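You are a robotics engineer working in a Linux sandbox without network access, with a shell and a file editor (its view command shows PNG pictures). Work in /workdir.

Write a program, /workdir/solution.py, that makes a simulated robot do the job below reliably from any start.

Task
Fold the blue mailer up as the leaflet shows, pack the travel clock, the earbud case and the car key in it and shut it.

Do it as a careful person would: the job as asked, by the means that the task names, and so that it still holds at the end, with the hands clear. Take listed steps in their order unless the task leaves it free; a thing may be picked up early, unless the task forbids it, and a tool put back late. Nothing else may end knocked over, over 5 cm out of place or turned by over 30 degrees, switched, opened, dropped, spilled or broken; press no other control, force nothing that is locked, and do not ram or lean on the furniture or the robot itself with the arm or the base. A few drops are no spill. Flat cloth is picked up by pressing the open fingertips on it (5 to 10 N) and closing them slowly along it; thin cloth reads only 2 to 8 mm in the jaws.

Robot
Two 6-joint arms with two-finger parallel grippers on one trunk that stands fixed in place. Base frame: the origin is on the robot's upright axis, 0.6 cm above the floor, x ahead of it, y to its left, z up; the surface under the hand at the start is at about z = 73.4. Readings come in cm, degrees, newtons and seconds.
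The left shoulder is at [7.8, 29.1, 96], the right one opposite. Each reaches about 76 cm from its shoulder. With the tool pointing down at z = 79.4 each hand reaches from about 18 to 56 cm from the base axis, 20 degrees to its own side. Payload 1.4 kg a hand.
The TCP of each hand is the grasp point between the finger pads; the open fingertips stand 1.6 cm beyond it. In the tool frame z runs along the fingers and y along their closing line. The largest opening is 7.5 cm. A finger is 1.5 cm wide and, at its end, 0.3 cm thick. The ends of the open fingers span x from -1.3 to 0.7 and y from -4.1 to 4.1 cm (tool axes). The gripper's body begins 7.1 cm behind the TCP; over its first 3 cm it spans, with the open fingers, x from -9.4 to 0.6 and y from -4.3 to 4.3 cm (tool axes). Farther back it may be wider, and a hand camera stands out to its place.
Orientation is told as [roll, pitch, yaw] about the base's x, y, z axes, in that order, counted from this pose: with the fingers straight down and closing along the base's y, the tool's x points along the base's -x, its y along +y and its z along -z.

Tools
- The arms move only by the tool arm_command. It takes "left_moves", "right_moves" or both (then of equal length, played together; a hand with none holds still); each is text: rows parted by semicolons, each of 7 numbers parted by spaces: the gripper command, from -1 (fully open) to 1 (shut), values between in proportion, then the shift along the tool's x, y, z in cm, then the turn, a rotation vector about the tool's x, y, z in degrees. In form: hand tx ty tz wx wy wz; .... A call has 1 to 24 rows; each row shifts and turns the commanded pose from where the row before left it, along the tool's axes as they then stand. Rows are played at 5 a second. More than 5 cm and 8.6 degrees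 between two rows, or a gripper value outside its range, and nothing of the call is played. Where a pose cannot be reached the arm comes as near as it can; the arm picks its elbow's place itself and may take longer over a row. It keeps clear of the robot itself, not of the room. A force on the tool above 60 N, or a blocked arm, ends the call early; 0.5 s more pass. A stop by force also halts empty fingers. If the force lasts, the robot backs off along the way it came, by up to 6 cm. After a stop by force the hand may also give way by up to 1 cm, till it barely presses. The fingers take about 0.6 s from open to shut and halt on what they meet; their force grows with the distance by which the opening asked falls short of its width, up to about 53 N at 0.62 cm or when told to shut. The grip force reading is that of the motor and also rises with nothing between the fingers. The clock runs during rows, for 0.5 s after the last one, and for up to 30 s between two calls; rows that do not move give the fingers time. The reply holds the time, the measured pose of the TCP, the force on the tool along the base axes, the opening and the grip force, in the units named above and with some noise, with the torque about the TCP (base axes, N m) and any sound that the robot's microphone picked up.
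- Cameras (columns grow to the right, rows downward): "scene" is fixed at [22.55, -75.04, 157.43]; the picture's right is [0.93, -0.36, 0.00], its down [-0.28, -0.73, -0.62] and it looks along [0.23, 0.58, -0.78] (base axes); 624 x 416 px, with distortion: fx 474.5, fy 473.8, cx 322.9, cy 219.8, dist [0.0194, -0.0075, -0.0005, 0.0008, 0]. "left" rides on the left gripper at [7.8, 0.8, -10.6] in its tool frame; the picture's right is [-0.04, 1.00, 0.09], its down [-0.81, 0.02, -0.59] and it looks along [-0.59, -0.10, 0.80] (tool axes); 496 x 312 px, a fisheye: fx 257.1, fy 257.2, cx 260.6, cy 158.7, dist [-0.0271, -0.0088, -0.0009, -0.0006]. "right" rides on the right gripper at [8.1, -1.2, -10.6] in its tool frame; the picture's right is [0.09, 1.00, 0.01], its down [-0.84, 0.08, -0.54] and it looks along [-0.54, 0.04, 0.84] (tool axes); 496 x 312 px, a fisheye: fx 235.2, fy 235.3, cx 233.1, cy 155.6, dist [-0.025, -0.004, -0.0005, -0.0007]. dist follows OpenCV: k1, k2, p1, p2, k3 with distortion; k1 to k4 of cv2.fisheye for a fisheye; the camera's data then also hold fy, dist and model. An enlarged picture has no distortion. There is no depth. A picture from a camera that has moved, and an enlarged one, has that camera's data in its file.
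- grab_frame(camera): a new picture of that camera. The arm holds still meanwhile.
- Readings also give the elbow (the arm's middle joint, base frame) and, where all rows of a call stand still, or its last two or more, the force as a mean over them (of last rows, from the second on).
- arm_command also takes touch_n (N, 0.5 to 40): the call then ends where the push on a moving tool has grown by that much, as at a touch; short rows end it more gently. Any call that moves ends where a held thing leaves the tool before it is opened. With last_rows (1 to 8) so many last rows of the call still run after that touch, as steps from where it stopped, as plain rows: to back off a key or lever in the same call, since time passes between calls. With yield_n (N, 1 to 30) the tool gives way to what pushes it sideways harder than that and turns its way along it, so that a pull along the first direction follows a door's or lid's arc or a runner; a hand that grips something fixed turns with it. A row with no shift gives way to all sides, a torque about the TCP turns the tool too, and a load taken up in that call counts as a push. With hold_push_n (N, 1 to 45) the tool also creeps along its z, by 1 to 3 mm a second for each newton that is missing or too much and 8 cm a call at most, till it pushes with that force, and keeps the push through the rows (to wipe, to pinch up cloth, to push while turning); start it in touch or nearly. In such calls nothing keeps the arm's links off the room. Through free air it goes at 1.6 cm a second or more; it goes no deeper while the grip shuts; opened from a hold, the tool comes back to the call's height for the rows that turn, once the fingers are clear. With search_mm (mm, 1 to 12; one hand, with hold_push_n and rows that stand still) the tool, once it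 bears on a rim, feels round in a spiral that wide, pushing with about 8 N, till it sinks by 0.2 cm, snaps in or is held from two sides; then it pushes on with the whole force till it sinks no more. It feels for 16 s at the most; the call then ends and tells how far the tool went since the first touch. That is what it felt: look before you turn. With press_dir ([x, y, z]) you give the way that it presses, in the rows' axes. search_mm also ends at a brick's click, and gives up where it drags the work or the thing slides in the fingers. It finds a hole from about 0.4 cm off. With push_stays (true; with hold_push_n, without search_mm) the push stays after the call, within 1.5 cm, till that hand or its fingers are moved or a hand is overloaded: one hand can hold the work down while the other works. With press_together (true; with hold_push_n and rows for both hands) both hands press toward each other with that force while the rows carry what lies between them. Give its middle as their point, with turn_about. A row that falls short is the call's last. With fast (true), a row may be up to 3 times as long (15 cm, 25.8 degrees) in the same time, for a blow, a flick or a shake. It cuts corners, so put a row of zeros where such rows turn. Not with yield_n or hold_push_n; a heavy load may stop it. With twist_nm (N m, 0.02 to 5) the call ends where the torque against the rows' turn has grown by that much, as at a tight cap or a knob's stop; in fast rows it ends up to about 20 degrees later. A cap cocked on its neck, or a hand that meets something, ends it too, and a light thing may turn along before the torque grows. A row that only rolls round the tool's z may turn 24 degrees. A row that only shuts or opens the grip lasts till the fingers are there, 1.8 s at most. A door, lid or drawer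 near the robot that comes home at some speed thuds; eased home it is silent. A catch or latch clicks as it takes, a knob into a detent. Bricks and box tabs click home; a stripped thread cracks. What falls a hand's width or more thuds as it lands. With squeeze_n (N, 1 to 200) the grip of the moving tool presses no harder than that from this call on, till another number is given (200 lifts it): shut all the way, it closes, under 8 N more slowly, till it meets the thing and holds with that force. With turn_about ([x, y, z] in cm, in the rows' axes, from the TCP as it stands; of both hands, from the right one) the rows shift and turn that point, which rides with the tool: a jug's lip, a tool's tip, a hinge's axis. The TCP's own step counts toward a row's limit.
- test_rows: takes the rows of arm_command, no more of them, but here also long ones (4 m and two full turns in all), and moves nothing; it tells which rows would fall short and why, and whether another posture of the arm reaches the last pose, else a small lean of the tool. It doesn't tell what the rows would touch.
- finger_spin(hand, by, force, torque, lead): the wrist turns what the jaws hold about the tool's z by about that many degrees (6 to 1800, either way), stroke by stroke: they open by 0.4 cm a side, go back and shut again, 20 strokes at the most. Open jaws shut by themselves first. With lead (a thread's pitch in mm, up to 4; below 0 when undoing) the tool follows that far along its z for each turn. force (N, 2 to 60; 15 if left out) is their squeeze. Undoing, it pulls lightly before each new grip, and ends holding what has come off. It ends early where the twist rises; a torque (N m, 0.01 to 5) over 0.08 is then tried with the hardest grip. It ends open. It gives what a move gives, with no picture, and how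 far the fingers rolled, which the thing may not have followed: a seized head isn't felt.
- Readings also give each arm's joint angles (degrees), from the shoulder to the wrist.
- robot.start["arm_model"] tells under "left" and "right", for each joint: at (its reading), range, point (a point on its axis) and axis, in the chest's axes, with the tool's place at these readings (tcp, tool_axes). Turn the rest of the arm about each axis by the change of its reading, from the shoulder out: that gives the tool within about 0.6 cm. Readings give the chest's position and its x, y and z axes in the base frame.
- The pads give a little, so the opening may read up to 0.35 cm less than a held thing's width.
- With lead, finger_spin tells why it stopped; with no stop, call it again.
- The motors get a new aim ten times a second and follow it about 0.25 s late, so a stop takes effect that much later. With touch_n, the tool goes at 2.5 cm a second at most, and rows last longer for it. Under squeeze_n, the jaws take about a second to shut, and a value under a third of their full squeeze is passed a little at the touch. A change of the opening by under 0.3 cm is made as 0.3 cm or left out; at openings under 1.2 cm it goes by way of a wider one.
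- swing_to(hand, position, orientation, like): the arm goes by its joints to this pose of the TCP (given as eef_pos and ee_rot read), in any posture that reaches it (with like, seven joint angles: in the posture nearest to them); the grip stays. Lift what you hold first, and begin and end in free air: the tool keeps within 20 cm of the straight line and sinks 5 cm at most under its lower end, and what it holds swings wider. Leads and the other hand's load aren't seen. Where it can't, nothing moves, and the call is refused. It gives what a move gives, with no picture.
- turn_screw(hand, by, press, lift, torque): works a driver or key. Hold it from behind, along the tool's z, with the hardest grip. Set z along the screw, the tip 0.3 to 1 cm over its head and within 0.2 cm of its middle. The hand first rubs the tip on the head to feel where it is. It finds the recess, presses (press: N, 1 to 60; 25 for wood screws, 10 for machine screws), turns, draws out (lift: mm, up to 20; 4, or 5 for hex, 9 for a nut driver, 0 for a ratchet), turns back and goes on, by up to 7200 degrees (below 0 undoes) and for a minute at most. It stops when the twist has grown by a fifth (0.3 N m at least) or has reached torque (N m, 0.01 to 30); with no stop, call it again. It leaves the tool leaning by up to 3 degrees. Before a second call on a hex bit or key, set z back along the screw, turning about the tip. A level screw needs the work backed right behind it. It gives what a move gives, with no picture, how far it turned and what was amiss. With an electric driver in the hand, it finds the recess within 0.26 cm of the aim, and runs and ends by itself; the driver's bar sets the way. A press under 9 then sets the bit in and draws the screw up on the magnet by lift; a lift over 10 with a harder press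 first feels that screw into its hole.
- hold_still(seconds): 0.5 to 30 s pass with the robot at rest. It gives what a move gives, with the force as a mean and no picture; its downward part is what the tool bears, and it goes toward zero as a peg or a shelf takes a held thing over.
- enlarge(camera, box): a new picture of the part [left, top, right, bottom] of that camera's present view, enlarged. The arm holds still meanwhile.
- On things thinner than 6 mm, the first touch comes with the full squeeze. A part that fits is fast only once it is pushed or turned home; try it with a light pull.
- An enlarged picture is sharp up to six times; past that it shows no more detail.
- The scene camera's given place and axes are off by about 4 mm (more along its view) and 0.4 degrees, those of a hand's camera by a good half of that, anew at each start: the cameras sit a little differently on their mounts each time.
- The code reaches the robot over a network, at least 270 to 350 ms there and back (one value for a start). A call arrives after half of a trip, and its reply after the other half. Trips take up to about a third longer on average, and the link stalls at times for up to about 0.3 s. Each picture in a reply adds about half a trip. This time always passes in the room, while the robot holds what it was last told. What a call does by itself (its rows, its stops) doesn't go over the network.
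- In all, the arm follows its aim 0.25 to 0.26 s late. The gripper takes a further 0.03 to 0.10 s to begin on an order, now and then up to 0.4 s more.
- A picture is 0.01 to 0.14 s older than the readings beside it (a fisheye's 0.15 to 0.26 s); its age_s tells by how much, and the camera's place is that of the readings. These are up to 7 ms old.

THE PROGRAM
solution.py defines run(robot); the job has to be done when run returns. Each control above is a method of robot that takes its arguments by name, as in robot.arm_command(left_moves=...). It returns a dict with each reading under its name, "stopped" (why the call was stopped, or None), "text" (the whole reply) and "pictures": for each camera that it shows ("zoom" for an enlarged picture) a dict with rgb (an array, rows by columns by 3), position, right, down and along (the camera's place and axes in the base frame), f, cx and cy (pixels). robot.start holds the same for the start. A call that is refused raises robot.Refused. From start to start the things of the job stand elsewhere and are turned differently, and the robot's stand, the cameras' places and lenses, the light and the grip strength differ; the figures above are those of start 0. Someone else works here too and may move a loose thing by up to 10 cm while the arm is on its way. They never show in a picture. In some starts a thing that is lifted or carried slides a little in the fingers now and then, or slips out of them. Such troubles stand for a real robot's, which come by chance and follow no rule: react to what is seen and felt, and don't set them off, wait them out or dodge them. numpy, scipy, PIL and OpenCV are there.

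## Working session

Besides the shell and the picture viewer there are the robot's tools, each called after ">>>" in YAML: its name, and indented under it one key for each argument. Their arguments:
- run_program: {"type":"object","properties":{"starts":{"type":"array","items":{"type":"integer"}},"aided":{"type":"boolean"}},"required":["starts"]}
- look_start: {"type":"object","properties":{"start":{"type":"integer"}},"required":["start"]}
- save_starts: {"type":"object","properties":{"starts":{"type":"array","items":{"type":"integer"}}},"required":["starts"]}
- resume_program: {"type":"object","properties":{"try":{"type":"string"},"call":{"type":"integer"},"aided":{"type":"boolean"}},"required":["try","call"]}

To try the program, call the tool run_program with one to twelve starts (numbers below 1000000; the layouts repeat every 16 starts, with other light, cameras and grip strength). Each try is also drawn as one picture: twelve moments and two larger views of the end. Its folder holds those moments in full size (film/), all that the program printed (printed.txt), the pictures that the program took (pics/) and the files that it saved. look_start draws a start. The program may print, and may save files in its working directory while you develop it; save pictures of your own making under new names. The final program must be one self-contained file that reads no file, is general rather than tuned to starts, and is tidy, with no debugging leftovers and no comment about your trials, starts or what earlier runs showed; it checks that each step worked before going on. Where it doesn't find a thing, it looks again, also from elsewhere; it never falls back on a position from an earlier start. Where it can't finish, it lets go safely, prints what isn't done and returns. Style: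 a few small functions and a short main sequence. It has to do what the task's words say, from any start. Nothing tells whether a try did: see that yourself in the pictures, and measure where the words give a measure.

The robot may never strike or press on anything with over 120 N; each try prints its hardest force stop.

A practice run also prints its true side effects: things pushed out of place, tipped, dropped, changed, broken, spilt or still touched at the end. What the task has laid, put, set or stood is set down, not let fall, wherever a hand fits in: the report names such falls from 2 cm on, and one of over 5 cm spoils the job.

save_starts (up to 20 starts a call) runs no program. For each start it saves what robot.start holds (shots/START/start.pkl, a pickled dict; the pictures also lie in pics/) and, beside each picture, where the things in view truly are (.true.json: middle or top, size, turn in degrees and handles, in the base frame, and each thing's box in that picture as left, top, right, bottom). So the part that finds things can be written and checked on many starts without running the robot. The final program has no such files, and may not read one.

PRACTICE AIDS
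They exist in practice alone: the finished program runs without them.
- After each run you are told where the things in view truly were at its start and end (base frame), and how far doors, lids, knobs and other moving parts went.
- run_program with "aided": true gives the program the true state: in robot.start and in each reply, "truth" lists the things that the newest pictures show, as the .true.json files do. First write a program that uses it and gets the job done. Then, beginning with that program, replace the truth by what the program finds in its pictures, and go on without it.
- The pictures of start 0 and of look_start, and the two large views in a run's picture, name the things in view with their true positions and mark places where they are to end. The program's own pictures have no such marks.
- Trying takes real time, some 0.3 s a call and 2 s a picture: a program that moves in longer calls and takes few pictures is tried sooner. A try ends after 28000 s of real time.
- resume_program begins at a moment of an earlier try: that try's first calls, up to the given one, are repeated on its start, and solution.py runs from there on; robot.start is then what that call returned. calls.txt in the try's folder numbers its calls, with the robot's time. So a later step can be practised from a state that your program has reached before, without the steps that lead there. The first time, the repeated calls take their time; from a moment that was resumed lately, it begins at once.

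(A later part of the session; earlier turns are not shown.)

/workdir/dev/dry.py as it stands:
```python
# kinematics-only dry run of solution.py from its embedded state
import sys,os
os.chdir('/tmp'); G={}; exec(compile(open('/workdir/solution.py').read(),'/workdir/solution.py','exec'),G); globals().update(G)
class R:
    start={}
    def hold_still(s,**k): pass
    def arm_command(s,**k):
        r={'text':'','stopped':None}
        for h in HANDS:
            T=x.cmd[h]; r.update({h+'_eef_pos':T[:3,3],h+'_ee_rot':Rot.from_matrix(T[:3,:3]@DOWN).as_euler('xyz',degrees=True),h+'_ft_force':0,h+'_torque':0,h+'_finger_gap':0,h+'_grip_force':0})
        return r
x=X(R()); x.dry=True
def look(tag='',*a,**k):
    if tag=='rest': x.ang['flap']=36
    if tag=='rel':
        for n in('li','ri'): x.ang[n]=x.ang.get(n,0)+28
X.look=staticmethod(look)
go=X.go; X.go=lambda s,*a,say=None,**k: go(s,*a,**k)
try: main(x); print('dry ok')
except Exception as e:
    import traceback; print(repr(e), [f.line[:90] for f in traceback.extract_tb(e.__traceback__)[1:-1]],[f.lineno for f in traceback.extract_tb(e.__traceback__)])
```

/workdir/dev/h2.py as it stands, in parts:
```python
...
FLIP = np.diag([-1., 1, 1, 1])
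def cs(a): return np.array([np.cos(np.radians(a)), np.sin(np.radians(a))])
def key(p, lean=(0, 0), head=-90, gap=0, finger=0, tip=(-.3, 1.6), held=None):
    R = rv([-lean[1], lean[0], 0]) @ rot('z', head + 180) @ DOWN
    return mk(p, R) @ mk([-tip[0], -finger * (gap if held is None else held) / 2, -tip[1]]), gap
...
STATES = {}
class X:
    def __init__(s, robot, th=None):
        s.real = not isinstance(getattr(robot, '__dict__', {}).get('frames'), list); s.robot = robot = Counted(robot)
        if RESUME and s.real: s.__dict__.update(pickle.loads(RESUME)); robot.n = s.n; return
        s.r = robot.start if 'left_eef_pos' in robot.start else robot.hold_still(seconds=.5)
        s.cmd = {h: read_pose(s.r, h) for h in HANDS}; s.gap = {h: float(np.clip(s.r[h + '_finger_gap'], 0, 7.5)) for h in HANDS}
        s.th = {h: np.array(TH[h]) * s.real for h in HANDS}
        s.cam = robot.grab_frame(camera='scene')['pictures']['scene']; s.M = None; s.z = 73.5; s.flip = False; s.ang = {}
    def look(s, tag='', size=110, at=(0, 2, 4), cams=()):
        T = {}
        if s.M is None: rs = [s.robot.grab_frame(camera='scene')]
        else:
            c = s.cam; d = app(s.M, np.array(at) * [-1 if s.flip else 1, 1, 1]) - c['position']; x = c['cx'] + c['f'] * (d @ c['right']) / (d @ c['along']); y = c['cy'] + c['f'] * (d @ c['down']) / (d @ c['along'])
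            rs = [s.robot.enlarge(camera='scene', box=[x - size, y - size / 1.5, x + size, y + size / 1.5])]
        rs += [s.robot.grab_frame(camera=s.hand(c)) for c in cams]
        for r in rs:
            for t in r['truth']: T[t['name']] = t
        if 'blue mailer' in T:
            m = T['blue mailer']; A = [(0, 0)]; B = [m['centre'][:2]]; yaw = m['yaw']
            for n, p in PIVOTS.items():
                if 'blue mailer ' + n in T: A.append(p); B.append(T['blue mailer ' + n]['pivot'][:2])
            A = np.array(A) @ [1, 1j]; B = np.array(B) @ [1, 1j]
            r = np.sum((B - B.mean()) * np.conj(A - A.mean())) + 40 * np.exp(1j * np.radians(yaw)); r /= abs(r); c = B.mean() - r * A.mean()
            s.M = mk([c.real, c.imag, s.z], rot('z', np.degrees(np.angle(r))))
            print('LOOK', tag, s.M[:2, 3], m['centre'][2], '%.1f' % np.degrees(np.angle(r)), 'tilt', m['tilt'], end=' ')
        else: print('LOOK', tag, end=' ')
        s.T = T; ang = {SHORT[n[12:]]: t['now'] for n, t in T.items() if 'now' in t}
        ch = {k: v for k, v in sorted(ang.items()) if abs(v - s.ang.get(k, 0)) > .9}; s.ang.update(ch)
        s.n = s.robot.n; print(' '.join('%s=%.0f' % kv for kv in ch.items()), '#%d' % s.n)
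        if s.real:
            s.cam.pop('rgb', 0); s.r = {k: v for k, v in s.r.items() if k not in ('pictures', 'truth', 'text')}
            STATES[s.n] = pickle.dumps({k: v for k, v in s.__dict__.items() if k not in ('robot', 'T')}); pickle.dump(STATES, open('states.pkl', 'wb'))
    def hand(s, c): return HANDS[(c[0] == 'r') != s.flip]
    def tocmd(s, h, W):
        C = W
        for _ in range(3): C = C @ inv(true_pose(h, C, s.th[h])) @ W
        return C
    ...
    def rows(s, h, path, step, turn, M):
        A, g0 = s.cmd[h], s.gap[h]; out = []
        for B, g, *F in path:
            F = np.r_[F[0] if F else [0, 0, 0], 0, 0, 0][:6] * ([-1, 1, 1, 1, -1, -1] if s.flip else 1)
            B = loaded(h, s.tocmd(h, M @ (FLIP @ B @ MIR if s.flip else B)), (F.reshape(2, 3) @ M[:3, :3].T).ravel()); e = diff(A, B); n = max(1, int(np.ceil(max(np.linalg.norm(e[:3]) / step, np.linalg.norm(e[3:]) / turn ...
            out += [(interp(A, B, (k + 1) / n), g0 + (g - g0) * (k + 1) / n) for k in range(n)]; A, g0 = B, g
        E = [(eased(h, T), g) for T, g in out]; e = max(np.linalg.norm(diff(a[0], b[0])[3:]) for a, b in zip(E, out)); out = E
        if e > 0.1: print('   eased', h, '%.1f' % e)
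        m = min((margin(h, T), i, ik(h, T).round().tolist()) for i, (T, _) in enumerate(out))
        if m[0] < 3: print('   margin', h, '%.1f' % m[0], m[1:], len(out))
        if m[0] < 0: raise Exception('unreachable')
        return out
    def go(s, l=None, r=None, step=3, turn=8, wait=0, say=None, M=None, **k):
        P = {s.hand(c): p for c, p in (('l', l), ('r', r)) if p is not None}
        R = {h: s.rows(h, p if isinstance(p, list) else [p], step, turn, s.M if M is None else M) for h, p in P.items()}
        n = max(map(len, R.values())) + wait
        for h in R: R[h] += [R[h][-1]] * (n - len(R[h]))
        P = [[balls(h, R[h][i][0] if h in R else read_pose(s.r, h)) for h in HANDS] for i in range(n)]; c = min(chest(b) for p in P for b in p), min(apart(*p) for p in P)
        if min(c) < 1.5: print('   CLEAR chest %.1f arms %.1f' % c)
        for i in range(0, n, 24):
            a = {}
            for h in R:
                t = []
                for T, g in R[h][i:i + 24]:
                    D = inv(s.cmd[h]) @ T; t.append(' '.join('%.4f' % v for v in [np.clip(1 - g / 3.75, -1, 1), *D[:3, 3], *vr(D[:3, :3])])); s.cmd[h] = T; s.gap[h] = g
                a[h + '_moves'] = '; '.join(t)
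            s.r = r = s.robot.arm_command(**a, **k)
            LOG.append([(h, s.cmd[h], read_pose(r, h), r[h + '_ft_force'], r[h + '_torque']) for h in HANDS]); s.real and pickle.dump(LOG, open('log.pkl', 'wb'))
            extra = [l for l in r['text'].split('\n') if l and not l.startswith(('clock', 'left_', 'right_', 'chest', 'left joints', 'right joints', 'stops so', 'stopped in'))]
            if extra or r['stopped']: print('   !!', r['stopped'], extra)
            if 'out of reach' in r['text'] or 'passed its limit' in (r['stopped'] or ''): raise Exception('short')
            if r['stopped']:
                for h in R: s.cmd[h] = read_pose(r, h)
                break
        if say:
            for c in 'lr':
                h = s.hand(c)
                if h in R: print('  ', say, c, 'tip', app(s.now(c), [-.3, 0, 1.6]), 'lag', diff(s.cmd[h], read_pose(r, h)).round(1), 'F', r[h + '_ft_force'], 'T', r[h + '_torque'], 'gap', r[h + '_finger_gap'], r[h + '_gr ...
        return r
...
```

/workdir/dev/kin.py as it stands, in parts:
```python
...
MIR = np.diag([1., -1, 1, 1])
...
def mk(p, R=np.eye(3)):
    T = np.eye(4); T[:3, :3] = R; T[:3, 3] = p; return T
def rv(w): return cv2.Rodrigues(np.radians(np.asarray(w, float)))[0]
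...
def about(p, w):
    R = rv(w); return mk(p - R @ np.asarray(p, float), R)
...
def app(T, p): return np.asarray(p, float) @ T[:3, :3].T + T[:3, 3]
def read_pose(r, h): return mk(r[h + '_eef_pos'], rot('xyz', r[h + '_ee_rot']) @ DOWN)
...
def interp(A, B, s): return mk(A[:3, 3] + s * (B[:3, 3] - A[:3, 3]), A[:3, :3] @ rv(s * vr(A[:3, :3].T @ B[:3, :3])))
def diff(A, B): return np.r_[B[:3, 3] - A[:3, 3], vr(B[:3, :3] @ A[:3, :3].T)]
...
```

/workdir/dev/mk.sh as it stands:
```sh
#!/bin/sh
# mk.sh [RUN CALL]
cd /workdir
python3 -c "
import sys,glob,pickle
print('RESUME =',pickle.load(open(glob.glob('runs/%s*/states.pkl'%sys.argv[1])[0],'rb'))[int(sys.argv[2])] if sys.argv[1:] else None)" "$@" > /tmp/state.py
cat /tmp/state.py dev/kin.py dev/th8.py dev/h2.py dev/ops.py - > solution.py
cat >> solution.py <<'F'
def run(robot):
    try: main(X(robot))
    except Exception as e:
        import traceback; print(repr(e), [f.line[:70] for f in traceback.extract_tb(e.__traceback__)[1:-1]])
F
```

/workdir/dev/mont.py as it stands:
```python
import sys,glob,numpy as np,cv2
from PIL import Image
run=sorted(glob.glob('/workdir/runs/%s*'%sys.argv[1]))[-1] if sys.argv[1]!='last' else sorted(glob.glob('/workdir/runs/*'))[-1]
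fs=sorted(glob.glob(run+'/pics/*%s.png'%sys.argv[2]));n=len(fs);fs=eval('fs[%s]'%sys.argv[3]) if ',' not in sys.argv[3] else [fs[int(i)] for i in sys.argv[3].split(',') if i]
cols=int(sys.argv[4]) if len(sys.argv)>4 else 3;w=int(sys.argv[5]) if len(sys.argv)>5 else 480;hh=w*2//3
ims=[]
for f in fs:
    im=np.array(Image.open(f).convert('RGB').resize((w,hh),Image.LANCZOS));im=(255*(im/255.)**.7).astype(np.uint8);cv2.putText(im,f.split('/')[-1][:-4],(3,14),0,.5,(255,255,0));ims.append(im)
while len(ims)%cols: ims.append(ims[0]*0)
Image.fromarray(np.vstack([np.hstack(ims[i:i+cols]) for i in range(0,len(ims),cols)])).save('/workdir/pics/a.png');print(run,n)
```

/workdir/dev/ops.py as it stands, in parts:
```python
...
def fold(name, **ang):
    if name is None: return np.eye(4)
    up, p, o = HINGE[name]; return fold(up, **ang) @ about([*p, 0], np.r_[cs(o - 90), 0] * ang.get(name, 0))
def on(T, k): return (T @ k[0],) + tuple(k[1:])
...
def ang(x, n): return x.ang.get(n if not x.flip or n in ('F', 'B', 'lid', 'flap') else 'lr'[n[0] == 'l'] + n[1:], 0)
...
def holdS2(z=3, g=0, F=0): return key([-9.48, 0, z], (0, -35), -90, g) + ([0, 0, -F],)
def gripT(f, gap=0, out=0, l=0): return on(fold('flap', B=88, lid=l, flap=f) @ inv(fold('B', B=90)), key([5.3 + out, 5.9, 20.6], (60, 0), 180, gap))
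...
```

```bash
cd /workdir/dev && python3 - <<'E'
s=open('h2.py').read()
s=s.replace(""".ravel()); e = diff(A, B)""",""".ravel()); b = s.bias.get(h, np.zeros(6)); B = mk(B[:3, 3] + b[:3], rv(b[3:]) @ B[:3, :3]); e = diff(A, B)""")
s=s.replace("class X:\n","""class X:
    bias = {}
    def settle(s, say=None, **K):
        for c, k in K.items():
            h = s.hand(c); s.bias[h] = s.bias.get(h, 0) + diff(read_pose(s.r, h), s.tocmd(h, s.M @ (FLIP @ k[0] @ MIR if s.flip else k[0])))
        s.go(**K, wait=1, say=say)
""")
s=s.replace("def look(s, tag='', size=110, at=(0, 2, 4), cams=()):\n        T = {}","def look(s, tag='', size=110, at=(0, 2, 4), cams=(), keep=False):\n        T = {}; M0 = s.M")
s=s.replace("        s.T = T; ang","        if keep: s.M = M0\n        s.T = T; ang")
s=s.replace("""                for h in R: s.cmd[h] = read_pose(r, h)
                break""","""                for h in R: s.cmd[h] = read_pose(r, h)
                break""")
open('h2.py','w').write(s)
E
cat >> ops.py <<'E'
def flap(x):
    x.go(r=[gripT(-3, 4, 8), gripT(-3, 4), gripT(-3)], wait=3, say='grip', squeeze_n=200); x.look()
    x.go(r=[gripT(112 * s, l=-30 * s * s) for s in np.linspace(0, 1, 12)], wait=1, say='top'); x.look()
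    x.go(r=[gripT(112 - 55 * s, l=-30 + 28 * s) for s in np.linspace(0, 1, 6)] + [gripT(57, 3, l=-2)] * 3 + [gripT(57, 3, 7, -2)]); x.look('rest')
def stop(dv=0, out=0): return key([1.5 - out, 7.05 + dv, 2.8 + .3 * out], (-58, 0), -90)
def close(x):
    x.go(l=[stop(2, 16), stop(2), stop()], wait=1, say='stop'); x.look(keep=True)
    def k(l, f, off=0, F=0):
        q = app(fold('lid', B=90, lid=l), [0, 20.8, -.2 - off]); d = q - app(fold('flap', B=90, lid=l, flap=f), [0, 27.9, -.35])
        lean = min(np.interp(l, [0, 50], [-15, 5]), -np.degrees(np.arctan2(d[2], d[1])))
        return on(about(q, [-lean, 0, 0]), key(q, (np.interp(l, [0, 50], [45, 25]), 0), 0, min(7.4, np.linalg.norm(d)), -1)) + ([0, *(-F * cs(90 + l))],)
    p = lambda l, f, off=0: key(app(fold('flap', B=90, lid=l, flap=f), [0, 27, -.3 - off]), (np.interp(l, [0, 50], [45, 25]), np.interp(l, [0, 50], [-10, 5])), 0, 7.2, 1)
    l0, f0 = ang(x, 'lid'), ang(x, 'flap')
    x.go(r=[on(mk([8, 0, 0]), p(l0, f0, 2)), p(l0, f0, 2)]); x.look('at', keep=True)
    x.go(r=[p(l, f0) for l in np.linspace(l0, 25, 5)] + [k(l, 35) for l in (38, 46, 53)], wait=1, say='lid'); x.look(keep=True)
    S = stop() + ([0, -2, 0],)
    x.go(r=[k(53, 50 + 55 * s, 0, 4 * s) for s in np.linspace(0, 1, 8)], l=[stop()] * 5 + [S], wait=1, say='flap'); x.look(keep=True)
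    x.settle(r=k(53, 105, 0, 4), l=S, say='settle'); x.look(keep=True)
    x.go(r=[k(53, 111, 0, 4)] + [k(l, 111, 0, 4) for l in np.linspace(55, 67, 5)], wait=1, say='in'); x.look(keep=True); x.bias.clear()
    t = lambda l, off=0, F=0, g=7: key(app(fold('lid', B=90, lid=l), [0, 20.8, -.2 - off]), (25, np.interp(l, [67, 78], [-25, -5])), 0, g, -1) + ([0, 0, -F],)
    x.go(r=[t(a, g=np.interp(a, [67, 78], [5, 7])) for a in np.linspace(69, 80, 5)], say='top'); x.look(keep=True)
    x.go(r=[t(a) for a in np.linspace(80, 91, 4)] + [t(91, 0, 2)], wait=1, say='shut'); x.look()
    x.go(r=[t(90), t(90, 1), t(90, 6)], l=[stop(0)] * 4 + [stop(2)], wait=5); x.look('free')
E
cat > /tmp/m.py <<'E'
def main(x):
    H = lambda g=0, F=0: on(mk([0, -1.5, 0]), holdS2(3, g, F))
    flap(x)
    x.go(l=[H(3)] * 3 + [key([-9.48, -4, 8], (0, -35), -90, 3), key([-16, -2, 10], (-25, -20), -90, 0)]); x.look()
    close(x)
E
sed -i "s/x.ang\['flap'\]=36/x.ang['flap']=55/" dry.py; ./mk.sh 060 251 < /tmp/m.py && python3 dry.py
```

```text
dry ok
```

>>> resume_program:
  try: "060_start8"
  call: 251
  aided: true

```text
start 8: the program ran to its end; ended at 489 s after 26 calls; force stops 0; side effects: none; picture: runs/062_start8/film.png
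truly, at the start (base frame, cm): blue mailer middle [40.1, 9.6, 73.5], turned -112.0 degrees; travel clock middle [52.6, 41.3, 74.2], turned -87.0 degrees; blue mailer inside top [40.5, 9.4, 73.7], turned -112.0 degrees; earbud case middle [25.8, 42.6, 74.5], turned -94.0 degrees; car key middle [44.0, -30.2, 74.2], turned -148.0 degrees; blue mailer left front ear middle [36.5, 24.2, 73.5], turned to -0.0 degrees (shut 90.0, open 0.0); blue mailer left wall top middle [46.4, 24.8, 73.5], turned to 0.0 degrees (shut 90.0, open 0.0); blue mailer left inner wall middle [47.7, 28.0, 73.5], turned to 0.0 degrees (shut 90.0, open 0.0); blue mailer left outer wall middle [45.1, 21.6, 73.5], turned to -0.0 degrees (shut 90.0, open 0.0); blue mailer front wall middle [31.8, 13.0, 73.5], turned to 0.0 degrees (shut 90.0, open 0.0); blue mailer left back ear middle [53.0, 17.4, 73.5], turned to 0.0 degrees (shut 90.0, open 0.0); blue mailer right inner wall middle [32.6, -8.9, 73.5], turned to 0.0 degrees (shut 90.0, open 0.0); blue mailer right front ear middle [27.3, 1.7, 73.5], turned to -0.0 degrees (shut 90.0, open 0.0); blue mailer back wall middle [48.5, 6.1, 73.5], turned to -0.0 degrees (shut 90.0, open 0.0); blue mailer right wall top middle [33.9, -5.7, 73.5], turned to 0.0 degrees (shut 90.0, open 0.0); blue mailer right outer wall middle [35.2, -2.5, 73.5], turned to -0.0 degrees (shut 90.0, open 0.0)
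truly, at the end (base frame, cm): blue mailer middle [39.6, 0.1, 73.5], turned -94.0 degrees; earbud case middle [25.8, 42.6, 74.5], turned -94.0 degrees; car key middle [44.0, -30.2, 74.2], turned -148.0 degrees; blue mailer back wall middle [45.4, -0.3, 76.7], turned to 91.2 degrees (shut 90.0, open 0.0); blue mailer lid middle [39.6, 0.1, 79.6], turned to 91.1 degrees (shut 90.0, open 0.0); blue mailer front wall middle [33.7, 0.5, 76.6], turned to 89.2 degrees (shut 90.0, open 0.0); blue mailer tuck flap middle [34.0, 0.5, 76.5], turned to 88.5 degrees (shut 90.0, open 0.0); blue mailer right back ear middle [42.2, -9.6, 76.5], turned to 89.5 degrees (shut 90.0, open 0.0); blue mailer left lid wing middle [40.3, 8.8, 77.2], turned to 90.3 degrees (shut 90.0, open 0.0); blue mailer right lid wing middle [39.1, -8.5, 77.2], turned to 92.9 degrees (shut 90.0, open 0.0); blue mailer right wall top middle [38.9, -9.4, 79.8], turned to 91.1 degrees (shut 90.0, open 0.0); blue mailer left inner wall middle [40.2, 9.2, 76.8], turned to 94.3 degrees (shut 90.0, open 0.0); blue mailer right inner wall middle [39.0, -9.0, 76.7], turned to 88.2 degrees (shut 90.0, open 0.0); blue mailer left outer wall middle [40.3, 9.9, 76.7], turned to 89.6 degrees (shut 90.0, open 0.0); blue mailer left wall top middle [40.3, 9.6, 79.8], turned to 85.0 degrees (shut 90.0, open 0.0); blue mailer right outer wall middle [38.9, -9.7, 76.7], turned to 89.6 degrees (shut 90.0, open 0.0)
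truly, parts that move: blue mailer left front ear turns from 90 (shut) to 0 (open) degrees: -0 at the start, -0 to 89.5 on the way, 89.5 at the end; blue mailer left wall top turns from 90 (shut) to 0 (open) degrees: 0 at the start, 0 to 86.6 on the way, 85 at the end; blue mailer left inner wall turns from 90 (shut) to 0 (open) degrees: 0 at the start, 0 to 94.7 on the way, 94.3 at the end; blue mailer left outer wall turns from 90 (shut) to 0 (open) degrees: -0 at the start, -0 to 90.4 on the way, 89.6 at the end; blue mailer front wall turns from 90 (shut) to 0 (open) degrees: 0 at the start, 0 to 89.4 on the way, 89.2 at the end; blue mailer left back ear turns from 90 (shut) to 0 (open) degrees: 0 at the start, 0 to 89.8 on the way, 89.5 at the end; blue mailer right inner wall turns from 90 (shut) to 0 (open) degrees: 0 at the start, 0 to 88.2 on the way, 88.2 at the end; blue mailer right front ear turns from 90 (shut) to 0 (open) degrees: -0 at the start, -0 to 89.5 on the way, 89.5 at the end
   grip r tip [ 5.21  7.21 20.51] lag [ 0.4  0.1 -0.1 -0.5 -0.9 -0.8] F [1.7, 1.0, 0.1] T [0.15, -0.08, -0.29] gap 0.22 50.8
LOOK  [40.   -0.27] 73.8 -95.2 tilt 2 flap=2 lw=93 #253
   eased right 1.2
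   top r tip [ 5.08  8.85 17.29] lag [-0.5  0.3  0.8  1.  -0.6  1.8] F [-4.6, -1.7, 6.7] T [-0.65, 0.38, -0.11] gap 0.22 50.9
LOOK  [40.4 -0.2] 73.6 -92.9 tilt 1 B=85 flap=100 lid=-13 lw=91 #255
LOOK rest [40.2  -0.05] 73.6 -93.6 tilt 1 B=87 flap=53 lid=-2 #257
LOOK  [40.2 -0. ] 73.5 -94.0 tilt 0 lid=-1 lt=85 lw=90 #259
   stop l tip [1.15 7.16 2.66] lag [ 0.1  0.4 -0.2 -0.4  0.3  0.1] F [2.0, -0.9, -1.5] T [-0.01, 0.02, 0.02] gap 0.0 3.6
LOOK  [40.1  0. ] 73.5 -94.1 tilt 0 B=89 #261
LOOK at [40.1  0. ] 73.5 -94.1 tilt 0  #263
   lid r tip [-0.19 -4.17 11.96] lag [ 0.1  0.2  0.   0.2 -0.2 -0. ] F [-1.8, -2.5, 1.7] T [0.03, 0.04, 0.04] gap 6.85 0.3
LOOK  [40.06  0.1 ] 74.0 -93.8 tilt 5 B=91 flap=66 lid=51 #265
   flap l tip [1.2  7.22 2.67] lag [ 0.9  0.3 -0.1 -0.3 -2.   1.2] F [2.1, -0.9, -2.2] T [-0.03, 0.01, 0.03] gap 0.0 3.7
   flap r tip [ 0.01 -3.09 10.17] lag [-0.7  0.3 -0.5  0.8  2.5  0.2] F [-2.0, 1.5, 2.1] T [0.02, 0.14, 0.03] gap 4.86 1.3
LOOK  [40.5   0.12] 73.5 -92.9 tilt 0 flap=98 lid=60 #267
   settle l tip [1.32 7.22 2.7 ] lag [ 1.1  0.5 -0.2  0.  -2.5  1.8] F [5.2, 1.2, -0.9] T [-0.03, 0.01, 0.02] gap 0.0 3.1
   settle r tip [ 0.05 -2.99 10.5 ] lag [-0.7  0.3 -0.5  0.6  2.4  0.3] F [-2.3, 1.5, 2.4] T [0.03, 0.14, 0.0] gap 4.86 1.3
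LOOK  [40.5  0.1] 73.5 -92.9 tilt 0 lid=59 #269
   in r tip [ 0.03 -3.36  8.32] lag [-0.4  0.3 -0.5  0.2  1.8  0.6] F [-3.4, 1.1, 2.4] T [-0.01, 0.18, 0.03] gap 4.58 0.9
LOOK  [40.5  0.1] 73.5 -92.9 tilt 0 flap=108 lid=71 #271
   top r tip [-0.19 -5.58  7.88] lag [ 0.4  0.1  0.2 -0.3 -1.4 -0.7] F [-1.1, -1.9, 2.7] T [-0.04, -0.11, -0.03] gap 6.91 0.2
LOOK  [39.7  0.1] 73.5 -94.0 tilt 0 flap=99 lid=78 #273
   shut r tip [-0.14 -5.79  6.15] lag [ 0.6  0.3  0.3  0.5 -1.9 -0. ] F [0.2, 0.1, 2.8] T [-0.01, -0.11, -0.03] gap 6.91 0.5
LOOK  [39.7  0.1] 73.5 -94.0 tilt 0 flap=88 lid=91 #275
LOOK free [39.6  0.1] 73.5 -94.0 tilt 0  #277
```

```bash
cd /workdir && python3 dev/mont.py 062 zoom -8,-7,-5,-4,-3,-1 3 480
```

```text
/workdir/runs/062_start8 14
```

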